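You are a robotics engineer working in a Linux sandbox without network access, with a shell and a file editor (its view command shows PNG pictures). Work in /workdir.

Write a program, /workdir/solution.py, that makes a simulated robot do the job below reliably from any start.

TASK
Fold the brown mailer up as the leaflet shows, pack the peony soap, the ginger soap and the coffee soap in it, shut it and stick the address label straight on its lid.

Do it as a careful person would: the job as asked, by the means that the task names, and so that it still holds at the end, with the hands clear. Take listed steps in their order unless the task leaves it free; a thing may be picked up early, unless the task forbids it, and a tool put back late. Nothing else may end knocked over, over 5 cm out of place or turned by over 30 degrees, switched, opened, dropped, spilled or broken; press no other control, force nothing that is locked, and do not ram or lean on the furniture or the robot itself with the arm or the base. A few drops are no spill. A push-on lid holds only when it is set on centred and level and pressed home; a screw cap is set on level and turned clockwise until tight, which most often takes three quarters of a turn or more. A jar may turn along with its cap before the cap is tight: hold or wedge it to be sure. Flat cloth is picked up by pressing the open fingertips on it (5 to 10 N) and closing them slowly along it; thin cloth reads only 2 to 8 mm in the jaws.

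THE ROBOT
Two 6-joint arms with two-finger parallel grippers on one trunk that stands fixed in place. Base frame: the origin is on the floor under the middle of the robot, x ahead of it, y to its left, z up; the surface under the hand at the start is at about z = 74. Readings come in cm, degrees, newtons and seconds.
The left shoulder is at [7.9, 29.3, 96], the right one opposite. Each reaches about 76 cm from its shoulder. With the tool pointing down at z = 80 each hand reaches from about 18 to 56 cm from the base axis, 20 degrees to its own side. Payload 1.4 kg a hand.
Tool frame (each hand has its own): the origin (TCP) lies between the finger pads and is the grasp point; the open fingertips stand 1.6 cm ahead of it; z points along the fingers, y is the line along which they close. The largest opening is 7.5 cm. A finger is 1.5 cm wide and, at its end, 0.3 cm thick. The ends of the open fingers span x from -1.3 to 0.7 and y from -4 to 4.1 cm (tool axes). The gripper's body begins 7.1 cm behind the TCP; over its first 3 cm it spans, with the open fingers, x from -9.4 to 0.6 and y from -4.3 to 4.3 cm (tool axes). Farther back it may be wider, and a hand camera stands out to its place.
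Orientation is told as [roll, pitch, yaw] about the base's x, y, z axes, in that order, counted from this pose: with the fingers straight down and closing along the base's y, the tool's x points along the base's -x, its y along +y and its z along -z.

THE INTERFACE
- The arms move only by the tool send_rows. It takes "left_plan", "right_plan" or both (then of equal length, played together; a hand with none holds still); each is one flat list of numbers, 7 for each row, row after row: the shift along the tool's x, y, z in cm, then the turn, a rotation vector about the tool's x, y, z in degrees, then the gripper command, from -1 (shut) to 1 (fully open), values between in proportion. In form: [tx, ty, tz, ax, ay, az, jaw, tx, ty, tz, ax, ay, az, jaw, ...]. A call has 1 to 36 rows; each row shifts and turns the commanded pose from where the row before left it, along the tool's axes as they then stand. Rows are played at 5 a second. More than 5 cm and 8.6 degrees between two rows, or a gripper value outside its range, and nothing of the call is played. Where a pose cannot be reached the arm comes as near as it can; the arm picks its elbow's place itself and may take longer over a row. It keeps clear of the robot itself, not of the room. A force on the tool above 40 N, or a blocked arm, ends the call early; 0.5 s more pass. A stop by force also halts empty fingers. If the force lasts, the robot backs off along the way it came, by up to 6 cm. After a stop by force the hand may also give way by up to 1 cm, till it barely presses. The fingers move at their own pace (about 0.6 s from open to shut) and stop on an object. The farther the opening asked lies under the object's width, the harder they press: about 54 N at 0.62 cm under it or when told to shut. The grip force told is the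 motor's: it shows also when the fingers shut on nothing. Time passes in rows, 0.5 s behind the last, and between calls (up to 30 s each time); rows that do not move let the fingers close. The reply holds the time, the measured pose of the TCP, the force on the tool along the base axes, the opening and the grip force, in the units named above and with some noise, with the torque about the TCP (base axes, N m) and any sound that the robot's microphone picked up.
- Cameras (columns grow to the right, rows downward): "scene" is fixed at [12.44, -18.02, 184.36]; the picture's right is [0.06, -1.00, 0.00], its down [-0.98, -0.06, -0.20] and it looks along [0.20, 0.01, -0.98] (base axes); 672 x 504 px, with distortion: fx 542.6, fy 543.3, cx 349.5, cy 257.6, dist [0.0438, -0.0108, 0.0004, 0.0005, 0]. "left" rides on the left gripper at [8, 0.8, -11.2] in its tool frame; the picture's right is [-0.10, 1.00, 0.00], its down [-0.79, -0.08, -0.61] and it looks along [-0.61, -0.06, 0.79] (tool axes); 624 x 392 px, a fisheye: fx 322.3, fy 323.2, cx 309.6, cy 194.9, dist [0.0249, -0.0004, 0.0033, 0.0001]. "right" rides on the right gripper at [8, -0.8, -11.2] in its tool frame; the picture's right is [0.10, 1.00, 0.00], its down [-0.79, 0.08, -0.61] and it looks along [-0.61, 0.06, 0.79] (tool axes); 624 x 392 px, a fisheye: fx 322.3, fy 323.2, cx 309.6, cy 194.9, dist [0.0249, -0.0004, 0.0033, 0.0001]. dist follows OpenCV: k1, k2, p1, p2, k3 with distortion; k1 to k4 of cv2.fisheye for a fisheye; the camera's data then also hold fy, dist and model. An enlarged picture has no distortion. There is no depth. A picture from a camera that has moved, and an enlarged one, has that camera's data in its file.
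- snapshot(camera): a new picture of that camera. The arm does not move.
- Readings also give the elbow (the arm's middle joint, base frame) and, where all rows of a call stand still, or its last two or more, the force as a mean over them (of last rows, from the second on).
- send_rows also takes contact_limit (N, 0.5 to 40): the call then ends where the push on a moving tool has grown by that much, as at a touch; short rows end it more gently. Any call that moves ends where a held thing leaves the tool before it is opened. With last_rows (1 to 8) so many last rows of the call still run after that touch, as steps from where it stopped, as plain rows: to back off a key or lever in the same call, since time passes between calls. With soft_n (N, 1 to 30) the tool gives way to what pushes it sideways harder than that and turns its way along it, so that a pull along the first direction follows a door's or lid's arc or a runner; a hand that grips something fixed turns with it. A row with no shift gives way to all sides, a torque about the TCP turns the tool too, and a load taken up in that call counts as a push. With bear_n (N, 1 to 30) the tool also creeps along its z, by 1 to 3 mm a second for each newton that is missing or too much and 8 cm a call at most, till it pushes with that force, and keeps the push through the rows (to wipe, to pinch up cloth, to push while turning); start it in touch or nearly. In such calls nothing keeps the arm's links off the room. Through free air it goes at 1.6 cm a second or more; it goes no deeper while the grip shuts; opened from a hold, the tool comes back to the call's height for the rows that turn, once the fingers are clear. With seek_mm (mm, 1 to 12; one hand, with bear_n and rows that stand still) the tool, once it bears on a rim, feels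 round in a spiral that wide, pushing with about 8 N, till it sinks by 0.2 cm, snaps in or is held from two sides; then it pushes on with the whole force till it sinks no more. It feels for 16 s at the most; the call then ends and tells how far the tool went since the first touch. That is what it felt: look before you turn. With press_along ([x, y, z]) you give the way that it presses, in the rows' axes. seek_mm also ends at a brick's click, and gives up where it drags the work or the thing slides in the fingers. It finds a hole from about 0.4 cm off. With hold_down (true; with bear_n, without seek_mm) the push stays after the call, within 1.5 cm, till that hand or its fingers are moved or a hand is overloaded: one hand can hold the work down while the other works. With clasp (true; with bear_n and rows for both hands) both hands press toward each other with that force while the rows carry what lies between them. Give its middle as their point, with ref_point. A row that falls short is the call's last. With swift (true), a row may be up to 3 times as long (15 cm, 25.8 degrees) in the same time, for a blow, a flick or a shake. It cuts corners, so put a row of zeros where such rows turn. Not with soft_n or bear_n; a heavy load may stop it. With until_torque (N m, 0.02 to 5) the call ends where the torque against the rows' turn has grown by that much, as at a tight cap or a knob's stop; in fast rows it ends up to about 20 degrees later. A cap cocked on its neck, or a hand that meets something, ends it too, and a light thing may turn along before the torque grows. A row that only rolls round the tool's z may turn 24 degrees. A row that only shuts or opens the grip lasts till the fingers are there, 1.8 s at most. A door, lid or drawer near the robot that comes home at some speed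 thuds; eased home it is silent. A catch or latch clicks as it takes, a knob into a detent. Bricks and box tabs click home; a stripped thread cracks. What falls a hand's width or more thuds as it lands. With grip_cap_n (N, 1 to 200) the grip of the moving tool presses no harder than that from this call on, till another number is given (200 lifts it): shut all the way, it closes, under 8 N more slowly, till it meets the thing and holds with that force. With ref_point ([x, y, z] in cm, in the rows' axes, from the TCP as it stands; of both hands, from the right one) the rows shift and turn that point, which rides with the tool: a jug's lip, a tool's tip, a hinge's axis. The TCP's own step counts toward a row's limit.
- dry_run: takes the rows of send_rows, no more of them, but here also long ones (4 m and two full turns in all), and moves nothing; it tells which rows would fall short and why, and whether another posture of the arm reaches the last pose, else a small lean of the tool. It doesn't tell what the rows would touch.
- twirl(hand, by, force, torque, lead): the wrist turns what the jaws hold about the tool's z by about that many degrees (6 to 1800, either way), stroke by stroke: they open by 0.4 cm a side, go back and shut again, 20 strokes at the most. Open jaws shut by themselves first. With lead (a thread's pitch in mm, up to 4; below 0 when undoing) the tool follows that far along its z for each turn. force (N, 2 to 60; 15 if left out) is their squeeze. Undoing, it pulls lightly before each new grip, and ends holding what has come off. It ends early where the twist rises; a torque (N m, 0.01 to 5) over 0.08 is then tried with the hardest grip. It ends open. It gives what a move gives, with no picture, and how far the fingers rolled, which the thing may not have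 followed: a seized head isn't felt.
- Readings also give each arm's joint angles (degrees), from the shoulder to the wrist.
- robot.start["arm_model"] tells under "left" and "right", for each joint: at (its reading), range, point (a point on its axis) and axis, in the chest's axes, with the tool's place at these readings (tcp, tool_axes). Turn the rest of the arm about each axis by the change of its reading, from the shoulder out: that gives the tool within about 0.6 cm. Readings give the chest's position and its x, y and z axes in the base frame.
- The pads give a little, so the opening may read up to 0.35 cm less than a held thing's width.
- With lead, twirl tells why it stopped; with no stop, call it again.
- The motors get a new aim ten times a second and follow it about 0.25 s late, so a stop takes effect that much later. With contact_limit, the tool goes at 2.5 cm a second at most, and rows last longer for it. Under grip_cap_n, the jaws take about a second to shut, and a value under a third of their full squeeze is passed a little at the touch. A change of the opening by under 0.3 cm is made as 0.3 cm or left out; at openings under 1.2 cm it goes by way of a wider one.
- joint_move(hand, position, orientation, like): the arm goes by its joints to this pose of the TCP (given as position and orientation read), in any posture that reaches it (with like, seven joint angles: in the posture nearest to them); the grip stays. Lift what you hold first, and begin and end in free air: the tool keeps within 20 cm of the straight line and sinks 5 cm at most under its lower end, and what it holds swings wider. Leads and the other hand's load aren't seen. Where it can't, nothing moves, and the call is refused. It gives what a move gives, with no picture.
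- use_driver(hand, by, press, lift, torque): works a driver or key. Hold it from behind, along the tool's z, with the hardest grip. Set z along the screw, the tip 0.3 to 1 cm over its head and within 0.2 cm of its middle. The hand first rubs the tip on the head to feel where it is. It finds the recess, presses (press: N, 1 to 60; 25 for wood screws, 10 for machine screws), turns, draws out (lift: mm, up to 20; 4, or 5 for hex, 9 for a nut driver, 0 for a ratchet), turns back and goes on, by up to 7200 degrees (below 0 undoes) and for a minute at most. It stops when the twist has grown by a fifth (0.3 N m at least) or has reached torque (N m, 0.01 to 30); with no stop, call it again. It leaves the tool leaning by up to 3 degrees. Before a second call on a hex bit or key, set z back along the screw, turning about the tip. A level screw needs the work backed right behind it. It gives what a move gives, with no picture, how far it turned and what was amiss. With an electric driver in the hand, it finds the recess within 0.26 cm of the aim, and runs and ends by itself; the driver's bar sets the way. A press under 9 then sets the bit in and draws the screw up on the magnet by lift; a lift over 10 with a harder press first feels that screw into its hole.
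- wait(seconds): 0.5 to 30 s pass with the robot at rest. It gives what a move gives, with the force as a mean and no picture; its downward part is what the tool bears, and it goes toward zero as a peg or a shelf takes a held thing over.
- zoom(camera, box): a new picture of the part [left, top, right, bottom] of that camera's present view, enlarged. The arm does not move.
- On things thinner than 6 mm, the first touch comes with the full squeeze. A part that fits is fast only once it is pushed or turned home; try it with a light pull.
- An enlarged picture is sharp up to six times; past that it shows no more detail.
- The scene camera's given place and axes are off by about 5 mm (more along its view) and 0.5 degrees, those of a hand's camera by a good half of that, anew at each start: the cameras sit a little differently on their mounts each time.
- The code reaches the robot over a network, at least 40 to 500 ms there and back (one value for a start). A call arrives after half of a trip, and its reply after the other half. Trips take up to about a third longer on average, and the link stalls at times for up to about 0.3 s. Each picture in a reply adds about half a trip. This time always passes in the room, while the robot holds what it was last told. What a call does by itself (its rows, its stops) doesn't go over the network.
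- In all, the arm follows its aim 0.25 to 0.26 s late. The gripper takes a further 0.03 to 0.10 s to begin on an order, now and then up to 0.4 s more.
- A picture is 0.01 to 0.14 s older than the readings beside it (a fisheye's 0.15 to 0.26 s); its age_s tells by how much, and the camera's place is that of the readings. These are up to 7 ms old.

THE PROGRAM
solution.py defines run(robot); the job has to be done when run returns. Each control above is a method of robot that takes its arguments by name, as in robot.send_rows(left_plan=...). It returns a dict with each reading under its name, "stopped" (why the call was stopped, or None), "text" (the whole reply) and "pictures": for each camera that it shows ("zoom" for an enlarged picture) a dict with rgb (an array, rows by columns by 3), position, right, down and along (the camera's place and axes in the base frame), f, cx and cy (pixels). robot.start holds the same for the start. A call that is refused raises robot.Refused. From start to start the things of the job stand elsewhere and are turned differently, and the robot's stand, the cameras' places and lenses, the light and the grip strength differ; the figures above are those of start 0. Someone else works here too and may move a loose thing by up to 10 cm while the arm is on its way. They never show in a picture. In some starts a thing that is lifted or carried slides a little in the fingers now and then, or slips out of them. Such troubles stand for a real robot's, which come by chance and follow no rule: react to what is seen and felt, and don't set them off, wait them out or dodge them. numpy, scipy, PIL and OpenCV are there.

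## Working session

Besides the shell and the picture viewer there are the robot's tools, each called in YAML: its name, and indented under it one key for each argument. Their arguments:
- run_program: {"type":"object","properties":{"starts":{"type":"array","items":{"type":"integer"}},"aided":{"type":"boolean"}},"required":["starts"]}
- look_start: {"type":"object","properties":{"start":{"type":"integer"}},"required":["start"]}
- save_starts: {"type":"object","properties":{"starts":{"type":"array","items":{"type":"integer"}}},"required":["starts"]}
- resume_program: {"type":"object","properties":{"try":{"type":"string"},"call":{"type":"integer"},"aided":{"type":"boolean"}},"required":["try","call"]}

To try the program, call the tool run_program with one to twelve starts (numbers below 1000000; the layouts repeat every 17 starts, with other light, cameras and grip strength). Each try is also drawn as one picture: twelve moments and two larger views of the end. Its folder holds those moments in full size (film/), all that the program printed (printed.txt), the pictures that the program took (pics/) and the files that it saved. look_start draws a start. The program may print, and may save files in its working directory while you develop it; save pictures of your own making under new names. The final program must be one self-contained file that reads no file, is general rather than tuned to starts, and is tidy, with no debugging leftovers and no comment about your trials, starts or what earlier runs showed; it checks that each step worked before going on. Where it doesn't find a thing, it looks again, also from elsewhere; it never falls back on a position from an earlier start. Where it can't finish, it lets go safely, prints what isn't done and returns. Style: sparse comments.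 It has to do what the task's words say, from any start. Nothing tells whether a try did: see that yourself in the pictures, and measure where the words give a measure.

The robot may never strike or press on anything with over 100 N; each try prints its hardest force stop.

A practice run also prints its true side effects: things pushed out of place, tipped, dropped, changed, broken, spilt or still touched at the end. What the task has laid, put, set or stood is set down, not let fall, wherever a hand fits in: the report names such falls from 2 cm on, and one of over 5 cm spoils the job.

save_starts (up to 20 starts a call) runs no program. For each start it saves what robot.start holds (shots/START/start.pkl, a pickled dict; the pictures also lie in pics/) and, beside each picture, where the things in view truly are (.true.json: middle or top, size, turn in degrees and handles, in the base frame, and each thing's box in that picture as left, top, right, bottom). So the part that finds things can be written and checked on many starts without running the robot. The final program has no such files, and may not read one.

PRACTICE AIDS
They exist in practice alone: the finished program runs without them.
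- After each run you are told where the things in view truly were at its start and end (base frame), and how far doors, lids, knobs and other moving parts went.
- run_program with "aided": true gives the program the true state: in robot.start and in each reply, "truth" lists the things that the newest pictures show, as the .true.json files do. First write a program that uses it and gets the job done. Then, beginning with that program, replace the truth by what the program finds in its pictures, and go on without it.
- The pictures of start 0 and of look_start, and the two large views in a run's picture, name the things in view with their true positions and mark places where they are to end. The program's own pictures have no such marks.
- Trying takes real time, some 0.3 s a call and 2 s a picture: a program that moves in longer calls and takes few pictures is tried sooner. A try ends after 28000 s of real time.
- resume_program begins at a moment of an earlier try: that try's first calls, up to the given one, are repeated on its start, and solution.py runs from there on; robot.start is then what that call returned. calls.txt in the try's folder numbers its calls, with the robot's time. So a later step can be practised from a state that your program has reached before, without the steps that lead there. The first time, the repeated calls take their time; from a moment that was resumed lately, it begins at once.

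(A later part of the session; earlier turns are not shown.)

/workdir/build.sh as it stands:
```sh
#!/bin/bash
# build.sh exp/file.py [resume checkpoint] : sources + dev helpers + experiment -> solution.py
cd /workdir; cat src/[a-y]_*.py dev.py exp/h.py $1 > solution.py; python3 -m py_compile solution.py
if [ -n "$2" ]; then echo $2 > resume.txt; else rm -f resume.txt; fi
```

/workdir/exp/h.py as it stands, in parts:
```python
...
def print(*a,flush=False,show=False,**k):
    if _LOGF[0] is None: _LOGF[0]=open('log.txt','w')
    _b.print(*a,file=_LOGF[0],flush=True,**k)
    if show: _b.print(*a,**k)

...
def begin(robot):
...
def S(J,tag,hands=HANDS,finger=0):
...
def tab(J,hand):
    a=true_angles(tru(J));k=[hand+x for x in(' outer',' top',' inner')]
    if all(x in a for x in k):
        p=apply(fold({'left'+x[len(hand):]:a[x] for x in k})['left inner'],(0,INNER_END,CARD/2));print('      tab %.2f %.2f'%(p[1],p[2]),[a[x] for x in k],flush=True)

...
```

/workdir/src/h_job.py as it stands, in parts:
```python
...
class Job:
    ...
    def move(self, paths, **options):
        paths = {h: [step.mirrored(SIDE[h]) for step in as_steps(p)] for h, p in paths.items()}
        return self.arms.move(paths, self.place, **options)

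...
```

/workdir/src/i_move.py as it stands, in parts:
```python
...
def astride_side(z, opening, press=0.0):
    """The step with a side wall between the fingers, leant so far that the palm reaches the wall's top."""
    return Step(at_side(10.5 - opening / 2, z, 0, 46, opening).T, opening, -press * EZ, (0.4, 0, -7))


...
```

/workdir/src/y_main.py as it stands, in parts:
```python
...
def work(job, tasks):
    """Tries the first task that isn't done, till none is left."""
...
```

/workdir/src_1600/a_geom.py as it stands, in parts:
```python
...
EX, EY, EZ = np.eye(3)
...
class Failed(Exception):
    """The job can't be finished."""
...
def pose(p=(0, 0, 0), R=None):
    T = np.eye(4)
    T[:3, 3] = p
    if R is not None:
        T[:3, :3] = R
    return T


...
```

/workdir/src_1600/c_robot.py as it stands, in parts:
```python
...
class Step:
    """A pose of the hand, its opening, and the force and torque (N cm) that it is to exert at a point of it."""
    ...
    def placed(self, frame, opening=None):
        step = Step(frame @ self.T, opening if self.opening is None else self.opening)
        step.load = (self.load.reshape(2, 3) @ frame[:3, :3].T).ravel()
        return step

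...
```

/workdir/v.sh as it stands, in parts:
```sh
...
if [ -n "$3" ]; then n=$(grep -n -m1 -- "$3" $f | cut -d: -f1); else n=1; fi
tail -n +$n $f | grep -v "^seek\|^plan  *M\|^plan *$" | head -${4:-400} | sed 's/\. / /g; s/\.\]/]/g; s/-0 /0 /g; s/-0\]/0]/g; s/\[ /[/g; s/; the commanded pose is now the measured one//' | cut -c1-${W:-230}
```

```bash
cd /workdir && cat > exp/lock.py <<'E'
import traceback
def pressing(opening,press,out=0.0,fy=0.0):
    s=astride_side(1.7,opening,press).placed(pose(out*EY))
    s.load=s.load+Step(s.T,force=fy*EY).load
    return s
def lock_side(job,hand):
    for tag,opening,out,fy,cap in [('base',.98,.3,0,200),('none',.98,0,0,200),('f4',.98,0,4,200),('f8',.98,0,8,200),('cap5',0,0,0,5),('f4 wide',1.3,0,4,200),('f8 wide',1.3,0,8,200),('base',.98,.3,0,200),('f4',.98,0,4,200)]:
        job.move({hand:[pressing(1.4,6)]*2+[pressing(opening,6,out,fy)]*3},grip_cap_n=cap)
        S(job,tag+' 6',[hand],-1);tab(job,hand)
        job.move({hand:[pressing(opening,x,out,fy) for x in (10,14)]},rest=2)
        S(job,tag+' 14',[hand],-1);tab(job,hand)
        job.move({hand:[pressing(1.35,x) for x in (14,14,14,8)]},grip_cap_n=200)
        if 'click' in job.arms.sounds: break
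    for x in (16,18,20,22,24,26,28):
        job.move({hand:[pressing(.98,x,0,5)]*3})
        S(job,f'ramp {x}',[hand],-1);tab(job,hand)
        if 'click' in job.arms.sounds: break
    raise Failed('end')
def run(robot):
    job,tasks,resumed=begin(robot)
    try: work(job,tasks)
    except Exception: print(traceback.format_exc())
E
./build.sh exp/lock.py
```

```text
(no output)
```

resume_program:
  try: "093_start15"
  call: 233
  aided: true

```text
start 15: the program ran to its end; ended at 599 s after 34 calls; force stops 0; side effects: parcel right inner is still touched; parcel left side is still touched; parcel left inner is still touched; picture: runs/094_start15/film.png
truly, at the start (base frame, cm): brown mailer middle [44.3, 7.0, 74.1], turned -69.0 degrees; peony soap middle [31.3, 34.3, 75.0], turned -138.0 degrees; brown mailer inside top [44.7, 7.1, 74.3], turned -69.0 degrees; ginger soap middle [48.1, 38.3, 75.0], turned -103.0 degrees; coffee soap middle [59.6, 33.8, 75.0], turned 108.0 degrees; address label middle [36.0, -26.1, 81.6], turned -95.0 degrees; brown mailer front wall middle [35.7, 3.6, 74.1], turned to 0.0 degrees (shut 90.0, open 0.0); brown mailer right front ear middle [40.6, -8.6, 74.1], turned to -0.0 degrees (shut 90.0, open 0.0); brown mailer left front ear middle [31.0, 15.9, 74.1], turned to -0.0 degrees (shut 90.0, open 0.0); brown mailer right outer wall middle [49.6, -6.3, 74.1], turned to -0.0 degrees (shut 90.0, open 0.0); brown mailer right wall top middle [50.9, -9.7, 74.1], turned to 0.0 degrees (shut 90.0, open 0.0); label feeder middle [41.2, -26.6, 77.7], turned -95.0 degrees; brown mailer left outer wall middle [39.1, 20.3, 74.1], turned to -0.0 degrees (shut 90.0, open 0.0); brown mailer right inner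 wall middle [52.3, -13.2, 74.1], turned to 0.0 degrees (shut 90.0, open 0.0); brown mailer left wall top middle [37.8, 23.7, 74.1], turned to 0.0 degrees (shut 90.0, open 0.0); brown mailer back wall middle [53.0, 10.4, 74.1], turned to -0.0 degrees (shut 90.0, open 0.0)
truly, at the end (base frame, cm): brown mailer middle [42.5, 20.4, 74.1], turned -89.0 degrees; peony soap middle [31.3, 34.3, 75.0], turned -138.0 degrees; brown mailer inside top [42.9, 20.4, 74.3], turned -89.0 degrees; ginger soap middle [39.3, 42.6, 75.0], turned 179.0 degrees; coffee soap middle [58.7, 36.5, 75.0], turned 179.0 degrees; address label middle [36.0, -26.1, 81.6], turned -95.0 degrees; brown mailer right outer wall middle [42.6, 9.6, 77.6], turned to 89.8 degrees (shut 90.0, open 0.0); brown mailer right inner wall middle [42.5, 10.2, 77.7], turned to 98.7 degrees (shut 90.0, open 0.0); brown mailer left outer wall middle [42.3, 31.2, 77.6], turned to 90.0 degrees (shut 90.0, open 0.0); brown mailer right back ear middle [45.9, 9.9, 77.5], turned to 89.6 degrees (shut 90.0, open 0.0); brown mailer left wall top middle [42.4, 30.9, 81.0], turned to 88.7 degrees (shut 90.0, open 0.0); brown mailer right wall top middle [42.6, 9.9, 81.0], turned to 81.6 degrees (shut 90.0, open 0.0); brown mailer right front ear middle [39.2, 9.9, 77.5], turned to 89.6 degrees (shut 90.0, open 0.0); brown mailer left front ear middle [39.0, 30.9, 77.5], turned to 89.6 degrees (shut 90.0, open 0.0); brown mailer left lid wing middle [48.6, 32.7, 86.7], turned to 0.1 degrees (shut 90.0, open 0.0); brown mailer right lid wing middle [48.9, 8.2, 86.7], turned to -1.4 degrees (shut 90.0, open 0.0)
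truly, parts that move: brown mailer front wall turns from 90 (shut) to 0 (open) degrees: 0 at the start, 0 to 161.6 on the way, 88 at the end; brown mailer right front ear turns from 90 (shut) to 0 (open) degrees: -0 at the start, -78.5 to 172 on the way, 89.6 at the end; brown mailer left front ear turns from 90 (shut) to 0 (open) degrees: -0 at the start, -78.5 to 172 on the way, 89.6 at the end; brown mailer right outer wall turns from 90 (shut) to 0 (open) degrees: -0 at the start, -0.1 to 90.4 on the way, 89.8 at the end; brown mailer right wall top turns from 90 (shut) to 0 (open) degrees: 0 at the start, -0.7 to 81.6 on the way, 81.6 at the end; brown mailer left outer wall turns from 90 (shut) to 0 (open) degrees: -0 at the start, -0.1 to 90.5 on the way, 90 at the end; brown mailer right inner wall turns from 90 (shut) to 0 (open) degrees: 0 at the start, -0.1 to 123.8 on the way, 98.7 at the end; brown mailer left wall top turns from 90 (shut) to 0 (open) degrees: 0 at the start, -0.6 to 91.4 on the way, 88.7 at the end
resumed from /workdir/runs/093_start15/ck_233.npy 0.00999999999999801
```

```bash
cd /workdir; d=$(ls -d runs/* | tail -1); echo $d; sed -n '/^felt/,$p' $d/log.txt | grep -v '!!' | sed 's/|stopped in row/|/; s/the commanded pose is now the measured one//; s/(right hand): //' | sed 's/M\[[^]]*\] [-0-9]*//' | tr -d '\n' | sed 's/\] *\([a-z]\)\(ase\|one\|4\|8\|ap\|amp\)/]\n\1\2/g' | sed 's/  */ /g' | cut -c1-200
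```

```text
runs/094_start15
felt r[2.3 9.6 2.1] e[-0.1 -0.5 0.4][-0. -0. -1.] x[ 2. -0. -6.] w0.8 g55 rt57 base 6 r[ 2.5 10.2 2.2] e[ 0.1 -0.1 0.5][-0. -0. -0.] x[ 0. -0. -4.] w0.9 g3 ri119 rt60 tab 10.12 0.87 [90.4, 60.0, 119.4
base 14 r[ 2.3 10.3 1.8] e[-0.2 -0.1 0.1][ 0. 0. -0.] x[ 1. 0. -10.] w0.9 g2 tab 10.14 0.86 [90.4, 60.7, 118.9]
none 6 r[ 2.6 10.2 2.2] e[0.1 0.1 0.5][ 1. -0. 0.] x[ 1. -1. -3.] w0.9 g4 ri112 rt68 tab 10.14 0.78 [90.3, 67.8, 112.1]
none 14 r[ 2.3 10.2 1.7] e[-0.1 0.2 0. ][ 1. -0. 0.] x[ 1. -0. -11.] w0.9 g4 ri105 rt75 tab 10.15 0.70 [89.8, 75.4, 104.8]
f4 6 r[ 2.4 10.2 1.8] e[-0. 0.4 0.1][ 1. -0. 0.] x[ 1. 4. -6.] w1.2 ri100 rt80 tab 10.04 0.65 [89.6, 79.8, 99.5]
f4 14 r[ 2.3 10.5 1.6] e[-0.1 0.5 -0.1][ 1. -0. 0.] x[ 2. 4. -12.] w1.0 g5 |heard: click, click tab 10.14 0.62 [90.3, 81.2, 99.1]
ramp 16 r[ 2.6 10.2 2. ] e[-0. -0.2 0.2][-0. -0. -0.] x[ 0. 0. -0.] w1.0 rt82 tab 10.14 0.62 [89.8, 81.6, 98.7]Traceback (most recent call last): File "solution.py", line 2874, in run try: work(job,ta
```

```bash
cd /workdir && ls && wc -l src/*.py && cat exp/lock.py
```

```text
__pycache__
ana1.py
ana10.py
ana11.py
ana12.py
ana13.py
ana2.py
ana3.py
ana4.py
ana5.py
ana6.py
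ana7.py
ana8.py
ana9.py
build.sh
calls.py
dev.py
dry.py
dryplan.py
ed.py
exp
j_fold_inchworm.bak
jobs.pkl
lag.pkl
lg.py
lg2.py
locks.py
maps.py
mkjobs.py
mont.py
off.py
pics
pnp.pkl
rect0.py
relook.py
runs
shots
solution.py
src
src_0950
src_1330
src_1430
src_1600
start0
sv.py
t1.py
t10.py
t2.py
t3.py
t4.py
t5.py
t6.py
t7.py
t8.py
t9.py
tab.py
tq.py
v.sh
variant.txt
   143 src/a_geom.py
    55 src/b_camera.py
   342 src/c_robot.py
   144 src/d_mailer.py
   296 src/e_track.py
   143 src/f_find.py
    59 src/g_room.py
   236 src/h_job.py
   191 src/i_move.py
   279 src/j_soap.py
   404 src/k_fold.py
   213 src/l_shut.py
   149 src/m_label.py
    73 src/y_main.py
  2727 total
import traceback
def pressing(opening,press,out=0.0,fy=0.0):
    s=astride_side(1.7,opening,press).placed(pose(out*EY))
    s.load=s.load+Step(s.T,force=fy*EY).load
    return s
def lock_side(job,hand):
    for tag,opening,out,fy,cap in [('base',.98,.3,0,200),('none',.98,0,0,200),('f4',.98,0,4,200),('f8',.98,0,8,200),('cap5',0,0,0,5),('f4 wide',1.3,0,4,200),('f8 wide',1.3,0,8,200),('base',.98,.3,0,200),('f4',.98,0,4,200)]:
        job.move({hand:[pressing(1.4,6)]*2+[pressing(opening,6,out,fy)]*3},grip_cap_n=cap)
        S(job,tag+' 6',[hand],-1);tab(job,hand)
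        job.move({hand:[pressing(opening,x,out,fy) for x in (10,14)]},rest=2)
        S(job,tag+' 14',[hand],-1);tab(job,hand)
        job.move({hand:[pressing(1.35,x) for x in (14,14,14,8)]},grip_cap_n=200)
        if 'click' in job.arms.sounds: break
    for x in (16,18,20,22,24,26,28):
        job.move({hand:[pressing(.98,x,0,5)]*3})
        S(job,f'ramp {x}',[hand],-1);tab(job,hand)
        if 'click' in job.arms.sounds: break
    raise Failed('end')
def run(robot):
    job,tasks,resumed=begin(robot)
    try: work(job,tasks)
    except Exception: print(traceback.format_exc())
```

```bash
cd /workdir && cat src/k_fold.py
```

```text
CREASE_LENGTH = {"front": 21, "back": 21, "lid": 19.5, "tuck": 18.4, "side": 11.6, "wing": 10.5, "ear": 6.25}


def set_by(angle):
    """The angle to which a crease springs back after being bent so far."""
    return max(0.0, 0.6 * (angle - 15))


def resistance(kind, angle, rest):
    """The torque (N cm) that holds a crease at an angle, given the angle at which it rests."""
    peak = max(angle, max(rest, 0) / 0.6 + 15)
    share = max(0.0, angle - set_by(peak)) / (peak - set_by(peak))
    return CREASE_LENGTH[kind] * np.interp(peak, (30, 55), (3.2, 1.7)) * share


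def pushing(frame, edge, outward, R, finger, depth, force=0.0, away=None, opening=5.0):
    """The step in which a finger lies against the outer face of a panel, depth inside a point of its edge.

    While the panel is still low the finger also bears on that edge, to carry it by friction.
    """
    edge = apply(frame, (*edge, CARD / 2))
    along, push = frame[:3, :3] @ vec(*outward, 0), frame[:3, 2]
    slant = min(0, wrap(atan2(R[:, 2] @ push, -R[:, 2] @ along) - 60) + 60)
    down, side = push * sin(slant) - along * cos(slant), push * cos(slant) + along * sin(slant)
    away = max(-1.0, slant / 35) if away is None else away
    tip = edge + min(depth, (edge[2] - 0.6) / max(0.1, -down[2]) if slant else depth) * down - (0.25 + away) * side
    return touch(tip, R, opening, finger, force * push - along * (force > 0) * np.interp(slant, (-35, -10), (2.5 + 0.5 * force, 0)))


def land(job, steps):
    """Brings hands down gently until they press as their steps say."""
    job.move({h: [lifted(s, 1.5 * EZ), lifted(s, 0.8 * EZ)] for h, s in steps.items()}, speed=8, rest=1)
    job.arms.settle(*steps)
    job.move({h: [lifted(s, z * EZ) for z in (0.4, 0.1, -0.2)] + [lifted(s, 0).toward(s, x) for x in (0.3, 0.6, 1)]
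              for h, s in steps.items()})


def stand_back(job):
    job.travel(both(PARK))


class Pry(Task):
    """Clamps a flap between a fingertip in its crease and one beyond its edge and rolls it up, till it stays up enough.

    A way is the hand, a point of the crease, the direction of the flap and the hand's posture.
    """

    tries = 7

    def __init__(self, name, kind, length, angle, enough, ways):
        self.name, self.kind, self.length, self.angle, self.enough, self.ways = name, kind, length, angle, enough, ways
        self.trouble = f"the {name} flap would not lift"
        self.clamp = max(13, 1.9 * resistance(kind, 15, 0) / length)

    def rolled(self, way, angle, opening, press=0.0, offset=(0, 0)):
        _, hinge, outward, R = way
        outward = vec(*outward, 0)
        tip = vec(*hinge, CARD) + offset[0] * outward + offset[1] * EZ
        return touch(tip, rot(np.cross(outward, EZ), angle - 2) @ R, opening, -np.sign(R[:, 1] @ outward), -press * EZ)

    def down(self, way):
        return self.rolled(way, -0.3, min(OPEN, self.length + 1.2), offset=(-0.35, 0))

    def keys(self, way):
        return [(way[0], step) for step in (self.down(way), lifted(self.down(way), 7 * EZ), self.rolled(way, self.angle, self.length))]

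    def done(self, job):
        return job.angles[self.name] > self.enough

    def attempt(self, job, way):
        hand, rest, down = way[0], job.angles[self.name], self.down(way)
        press = 18 + 2 * (self.tries % 3)

        def clamped(angle):
            step = self.rolled(way, angle, self.length - 0.3, np.interp(angle, (15, 35), (press, 0.9 * self.clamp)))
            step.opening -= 0.3 + min(angle / 10, 1)
            return step

        job.rest(OTHER[hand])
        job.travel({hand: lifted(down, (2.5 + self.length * sin(rest)) * EZ)})
        if not job.look(hand) or norm(job.step(hand).T[:2, 3] - down.T[:2, 3]) > 2:
            return
        turns = [a for a in (0, 0, 1, 2, 4, 7, *sweep(10, self.angle, 5)) if a < 25 or job.margin(hand, clamped(a)) > 2]
        land(job, {hand: Step(down.T, down.opening, (0, 0, -12))})
        job.move({hand: Step(down.T, self.length - 0.4, (0, 0, -12))}, rest=5, grip_cap_n=20)
        S(job, 'clamp', [hand])
        job.move({hand: [clamped(a) for a in turns]}, grip_cap_n=self.clamp)
        S(job, 'rolled', [hand])
        if self.kind == "front" and rest < 8:
            loose = [self.rolled(way, a, OPEN, 0.9 * self.clamp) for a in (turns[-1], turns[-1], 3)]
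            job.move({hand: loose + [clamped(a) for a in (3, 3, 3, *turns[4:])]})
        job.move({hand: [self.rolled(way, turns[-1], OPEN, offset=(0, 0.3)), self.rolled(way, 27, OPEN, offset=(0, 2)),
                         lifted(down, 7 * EZ, OPEN)]}, rest=2, grip_cap_n=200)
        job.track.may_have_moved(0.4, 1.5)
        job.measure(hand, self.name, np.arange(0, 46, 3))


def pry_front():
    ways = [(hand, (-HALF_X, y), (-1, 0), tilted(-90, lean, -90)) for hand in HANDS for y in (6, -3.5) for lean in (12, 20, 27)]
    return Pry("front", "front", WALL, 48, 17, ways)


def sideways(side, x, y, leans):
    return [(hand, (x, sign * y), (0, sign), tilted(0, lean, 0)) for hand, sign in ((side, 1), (OTHER[side], -1)) for lean in leans]


def pry_side(side):
    return Pry(side + " inner", "side", INNER_END - INNER_Y, 60, 18, sideways(side, 0, INNER_Y, (10, 18, 26)))


def pry_back_ear(side):
    return Pry(side + " back ear", "ear", EAR_END - EAR_Y, 55, 14, sideways(side, 8.6, EAR_Y, (15, 22, 28)))


class PushOver(Task):
    """Folds a raised flap right over with one finger, so that it springs back to upright, while the other hand holds the base.

    A way is the hand, its posture and the other hand's step.
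    """

    apart = 18.5

    def __init__(self, name, kind, edge, outward, angle, depth, enough, ways):
        self.name, self.kind, self.edge, self.outward, self.angle, self.depth = name, kind, edge, outward, angle, depth
        self.enough, self.ways, self.trouble = enough, ways, f"the {name} would not stand up"

    def step(self, way, angle, force=0.0, away=None):
        hand, R, _ = way
        name = own(hand, self.name)
        return pushing(fold({name: angle})[name], self.edge, self.outward, R, np.sign(R[:, 1] @ vec(*self.outward, 0)),
                       self.depth, force, away)

    def keys(self, way):
        steps = [lifted(self.step(way, 20), 6 * EZ)] + [self.step(way, a) for a in (20, 90, self.angle)]
        return [(way[0], step) for step in steps] + [(OTHER[way[0]], lifted(way[2], z * EZ)) for z in (0, 8)]

    def done(self, job):
        return job.angles[self.name] > self.enough

    def attempt(self, job, way):
        hand, _, hold = way
        rest, end = job.angles[self.name], self.angle
        lever = np.subtract(self.edge, PANELS[own(hand, self.name)][1]) @ self.outward - self.depth

        def bracing(push):
            brace = hold.placed(np.eye(4))
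            brace.load[:2] -= 0.8 * push.load[:2] * (1, -1)
            return brace

        stand_back(job)
        job.travel({OTHER[hand]: lifted(hold, 3 * EZ)})
        if not job.look(*HANDS):
            return
        land(job, {OTHER[hand]: hold})
        start = self.step(way, rest, away=0.8)
        job.travel({hand: lifted(start, 4 * EZ)})
        job.move({hand: lifted(start, 0.2 * EZ)}, speed=8, rest=1)
        job.arms.settle(hand)
        arc = [self.step(way, a, 0.1 + resistance(self.kind, a, rest) / np.interp(a, (65, 120), (lever + self.depth, lever)))
               for a in (rest, rest, *sweep(rest, max(rest, 60), 5), *sweep(max(rest, 60) + 10, end))]
        job.move({hand: arc, OTHER[hand]: [bracing(step) for step in arc]}, speed=8, rest=1)
        S(job, 'over', [hand])
        job.move({hand: [self.step(way, end + 4, x * resistance(self.kind, end, rest) / lever) for x in (1.8, 2.6, 3.3)]}, rest=1)
        back = [self.step(way, a, resistance(self.kind, a, set_by(end)) / lever, 0.0) for a in sweep(end, set_by(end), 15)]
        clear = self.step(way, set_by(end) - 8, away=1.0)
        job.move({hand: back + [clear, lifted(clear, 5 * EZ)]}, speed=12)
        stand_back(job)
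        job.track.may_have_moved(0.5, 2)
        ears = [h + " front ear" for h in HANDS if self.name == "front"]
        job.look(*HANDS, shapes=[{self.name: a, **dict.fromkeys(ears, np.interp(a, (65, 90), (0, -45)))} for a in np.arange(0, 100, 4)])


def on_base(x, lean, opening, yaw=0):
    return touch((x, 5.5, CARD), tilted(yaw, lean, yaw), opening, force=(0, 0, -22))


def stand_front():
    ways = [(hand, rot(EY, -lean) @ tilted(-90, 27, -90), on_base(3.8, holder, OPEN))
            for holder in (5, 14) for hand in HANDS for lean in (23, 30)]
    return PushOver("front", "front", (-HALF_X - WALL, 6.5), (-1, 0), 170, 1.8, 72, ways)


def stand_back_ear(side):
    holders = on_base(1, 5, 5), on_base(1, 14, 5), on_base(1.5, 22, 5, -60), on_base(1.5, 30, 5, -60)
    ways = [(side, rot(EY, -lean) @ tilted(0, 30, -50), holder) for holder in holders for lean in (0, 8, 15)]
    return PushOver(side + " back ear", "ear", (8.7, EAR_END), (0, 1), 168, 1.6, 78, ways)


def on_front(angle, y, height, force=(0, 0, 0), opening=0.0, lean=20):
    """The step that has the front wall between the fingertips, at a height along the wall."""
    wall = fold({"front": angle})["front"]
    return touch(apply(wall, (-HALF_X - height, y, CARD / 2)), rot(EY, angle - 90) @ tilted(-90, lean, -90), opening, force=force)


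def behind_front_ear(angle, force=0.0, away=0.0):
    ear = fold({"front": 88, "left front ear": angle})["left front ear"]
    behind = np.interp(angle, (-45, 0, 40, 90), (3.0, 2.4, 1.7, 0.45)) + away
    return touch(apply(ear, (-HALF_X - 3.8, EAR_Y + 3.4, CARD / 2 - behind)), tilted(0, 12, -90), 0, force=force * ear[:3, 2])


class TurnInFrontEar(Task):
    """Swings an ear of the standing front wall inward, while the other hand holds that wall."""

    def __init__(self, side):
        self.hand, self.name, self.trouble = side, side + " front ear", f"the {side} front ear would not stay in"

    def keys(self, way):
        ear = [lifted(behind_front_ear(-45), 7 * EZ)] + [behind_front_ear(a) for a in (-45, 60, 172)]
        return [(self.hand, step) for step in ear] + [(OTHER[self.hand], on_front(88, 5.5, z)) for z in (4.3, 9)]

    def done(self, job):
        return job.angles[self.name] > 78

    def attempt(self, job, way):
        hand, holder = self.hand, OTHER[self.hand]
        wall, rest = job.angles["front"], job.angles[self.name]
        stand_back(job)
        job.travel({holder: on_front(wall, 5.5, 9, opening=3)})
        job.move({holder: on_front(wall, 5.5, 4.3, opening=3)}, speed=10, rest=1)
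        job.arms.grip({holder: 0})
        job.move({holder: on_front(88, 5.5, 4.3, (0, 0, -10))}, speed=5, rest=1)
        start = behind_front_ear(rest, away=1.0)
        job.travel({hand: lifted(start, 5 * EZ)})
        job.move({hand: start}, speed=10, rest=1)
        job.move({hand: [behind_front_ear(a, resistance("ear", a, rest) / 3.0) for a in sweep(rest, 172)]}, speed=8, rest=1)
        S(job, 'over')
        back = [behind_front_ear(a, resistance("ear", a, 93) / 3.4) for a in sweep(170, 93, 15)]
        clear = behind_front_ear(85, away=0.8)
        job.move({hand: back + [clear, lifted(clear, 5 * EZ)]}, speed=12)
        job.move({holder: [on_front(wall, 5.5, 4.3), on_front(wall, 5.5, 4.3, opening=3), on_front(wall, 5.5, 9, opening=3)]}, speed=12)
        stand_back(job)
        job.track.may_have_moved(0.5, 2)
        job.look(*HANDS, shapes=[{self.name: a} for a in np.arange(-52, 100, 6)])


def on_back_ear(stage, angle, opening=0.0, press=0.0):
    """The step that has a standing back ear between the fingers: taken at one angle of the back wall, turned to another."""
    _, start, _, lean = stage
    along, out = (np.interp(start, (0, 29, 58), values) for values in ((2.8, 2.6, 3.7), (2.7, 2.4, 3.0)))
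    tip = apply(fold({"back": start, "left back ear": 90})["left back ear"], (HALF_X + along, EAR_Y + out, CARD / 2))
    hinge = vec(HALF_X, EAR_Y, CARD / 2)
    T = turn_about(hinge, -EY, angle - start) @ touch(tip, tilted(0, max(lean, start - 55), 0)).T
    torque = resistance("back", angle, 0) if press else 0
    return Step(T, opening, -press * EZ, apply(inv(T), hinge), -torque * EY)


def stages_of(way, rest):
    """Hand, first and last angle and lean for each stage of raising the back wall."""
    hands, shares, leans = zip(*way)
    angles = rest + (87 - rest) * vec(0, *shares)
    return list(zip(hands, angles, angles[1:], leans))


def raise_back(job, stages, held):
    """Lifts the back wall by its ears, hand over hand. The last hand goes on holding it, and with it the blank."""
    job.travel({stage[0]: lifted(on_back_ear(stage, stage[1], 3.5), 5 * EZ) for stage in stages[:2 - held]})
    for stage in stages:
        hand, start, end, _ = stage
        job.move({hand: [lifted(on_back_ear(stage, start, 3.5), 5 * EZ), on_back_ear(stage, start, 3.5)]}, speed=12, rest=1)
        job.arms.settle(hand)
        job.arms.grip({hand: 0})
        if held:
            holder = job.step(OTHER[hand])
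            free, shares = Step(holder.T, 3.5), (0.3, 0.6, 0.9, 1)
            job.move({hand: [on_back_ear(stage, start).toward(on_back_ear(stage, start, press=14), x) for x in shares],
                      OTHER[hand]: [holder.toward(Step(holder.T, 0), x) for x in shares] + [free] * 3 + [backed(free, 5)]}, speed=12)
        job.move({hand: [on_back_ear(stage, a, press=15) for a in (start, *sweep(start, end, 6))]}, rest=1)
        S(job, 'raised', [hand])
        held = True
    job.travel({"left": lifted(OVERSEE, vec(2, 2, -1), 0)})
    job.track.may_have_moved(0.8, 1.5)
    job.track.expect({"back": 87}, 5)
    return job.measure("left", "back", np.arange(30, 94, 4))


def roll_side(job, hand):
    """Carries a side wall up, rolls its inner wall over the ears and presses on the top till the tabs click."""
    low = min(2.0, 0.3 + 3.3 * sin(job.angles[hand + " inner"]))
    start = at_side(25.1, low, 45, 12, 0)
    job.travel({hand: lifted(start, 0.7 * EY + 5 * EZ)})
    job.move({hand: [lifted(start, 0.7 * EY + 2 * EZ), start]}, speed=8, rest=1)
    job.arms.settle(hand)
    job.move({hand: [at_side(23.2, low, 45, 12, 0), at_side(19.9, 1.7, 45, 12, 0)]}, speed=6, rest=1)
    arc = []
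    for a in sweep(14, 104, 6):
        reach = np.interp(a, (14, 50, 104), (9.2, 8.9, 8.3))
        lean, opening = np.interp(a, (14, 85), (12, 38)), np.interp(a, (35, 75), (0, 4.5))
        arc.append(at_side(HALF_Y + reach * cos(a), 0.14 + reach * sin(a), 45, lean, opening,
                           resistance("side", a - 8, 0) / 10 * vec(-sin(a), cos(a))))
    job.move({hand: arc}, speed=8, rest=1)
    S(job, 'arc', [hand], -1)
    job.move({hand: [at_side(6.9, 8.0, 35, 39, 4.9, (-2, -3)), at_side(6.2, 6.1, 15, 41, 5.0, (-2, -4)),
                     at_side(6.7, 4.3, 5, 44, 4.4, (-2, -3))]}, speed=5, rest=1)
    S(job, 'roll', [hand], -1)
    job.arms.sounds = ""
    job.move({hand: [at_side(8.0, 3.2, 0, 46, 3.0, (-2, -3)), astride_side(2.6, 1.5, 1), astride_side(2.0, 1.3, 5)]}, speed=5)
    S(job, 'roll', [hand], -1)


def feel_side(job, hand):
    """Pinches a side wall and sets the estimate of the box by the hand, which has yielded to it."""
    job.move({hand: [astride_side(1.7, 0, 5)] * 4})
    S(job, 'felt', [hand], -1)
    grasp = lifted(astride_side(1.7, 0), 0.15 * EY).mirrored(SIDE[hand]).T
    job.track.place = on_table(*spot_of(job.arms[hand].at @ inv(grasp)))


def press_top(job, hand, opening=1.0, out=0.35, press=32):
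    """Sets the inner wall's tabs over their slots, without pinching, and presses on the top of the side."""
    steps = [astride_side(1.7, 1.4, 8)] * 2 + [astride_side(1.7, opening, x) for x in (8, 8, 8, 14, 20, 25, press)]
    job.move({hand: [step.placed(pose(out * EY)) for step in steps]}, rest=2)
    S(job, 'press', [hand], -1)
    tab(job, hand)
    job.move({hand: [astride_side(1.7, 1.35, x) for x in (press, press, press, 20, 8)]})
    S(job, 'release', [hand], -1)


def lock_side(job, hand):
    """Presses on the top of a side till its tabs click."""
    for manner in ((0.98, 0.3, 30), (0.98, 0.1, 30), (0.97, 0.45, 32), (1.0, 0.2, 32), (1.05, 0, 32)):
        press_top(job, hand, *manner)
        if job.arms.sounds.count("click") >= 2:
            job.locked.append(hand)
            job.track.expect({name: 90 for name in BOX if name.startswith(hand)}, 0.3)
            job.track.expect({"front": 89.5, "back": 89.5}, 1)
            break
    job.move({hand: astride_side(1.7, 1.35, 3)}, rest=1)


def side_keys(hand):
    return [(hand, step) for step in (at_side(25.8, 8, 45, 12, 0), at_side(25.8, 2, 45, 12, 0), at_side(25.1, 1.2, 45, 12, 0),
                                      at_side(8.8, 8.2, 45, 38, 4.5), at_side(6.2, 6.1, 15, 41, 5), astride_side(1.7, 1.3),
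                                      astride_side(9.5, 3.5), lifted(astride_side(7, 1.3), -6 * EX))]


def close_side(job, hand):
    """Rolls and locks a side while the other hand holds the box; where the tabs don't take, it begins again."""
    for _ in range(3):
        roll_side(job, hand)
        feel_side(job, hand)
        lock_side(job, hand)
        let_go(job, [hand])
        if hand in job.locked:
            return
        job.travel({hand: lifted(OVERSEE, vec(2, 4, 1), 0)})
        job.track.may_have_moved(0.5, 2)
        job.look(hand, shapes=[{hand + " outer": outer, hand + " top": top, hand + " inner": inner}
                               for outer in (0, 20, 35, 50, 65) for top in (0, 20, 40) for inner in (25, 65)])


class FirstSide(Task):
    """Raises the back wall and locks the left side over the ears."""

    trouble, overhang = "the left side did not lock", 2.0
    ways = [[("right", 1 / 3, lean), ("left", 2 / 3, 3), ("right", 1, 3)] for lean in (3, 9)]
    ways += [[("left", 0.55, first), ("right", 1, second)] for first in (-12, -5) for second in (0, 6)]

    def keys(self, way):
        return side_keys("left") + [(stage[0], step) for stage in stages_of(way, 0) for step in (
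            lifted(on_back_ear(stage, stage[1], 3.5), 5 * EZ), on_back_ear(stage, stage[1]), on_back_ear(stage, stage[2]))]

    def done(self, job):
        return "left" in job.locked

    def attempt(self, job, way):
        stand_back(job)
        angle = raise_back(job, stages_of(way, job.angles["back"]), False)
        for _ in range(2):
            if angle < 80:
                angle = raise_back(job, stages_of([("left", 0.5, 3), ("right", 1, 3)], angle), True)
        if angle >= 80:
            close_side(job, "left")
        let_go(job, ["right"], by=vec(-4, 0, 7))
        if not self.done(job):
            raise Failed(self.trouble)
        oversee(job)


class SecondSide(Task):
    """Locks the right side, while the left hand holds the box by its finished wall."""

    trouble, tries = "the right side did not lock", 2
    shape = {name: angle for name, angle in BOX.items() if name not in ("right outer", "right top", "right inner")}

    def keys(self, way):
        return side_keys("right") + [("left", astride_side(z, 3)) for z in (1.7, 9.5)]

    def done(self, job):
        return "right" in job.locked

    def attempt(self, job, way):
        job.travel({"right": OVERSEE})
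        if take_wall(job, "left"):
            job.move({"left": Step(job.at("left"), 0, -12 * EZ, (0.4, 0, -4))}, rest=2)
            job.track.may_have_moved(0.4, 1.5)
            job.look("right")
            close_side(job, "right")
            job.move({"left": [Step(job.at("left"), 0), astride_side(2.6, 1.4), astride_side(2.0, 1.4, 3)]}, speed=5)
            press_top(job, "left")
            job.move({"left": astride_side(1.7, 1.35, 3)}, rest=1)
        let_go(job, ["left"])
        oversee(job)
```

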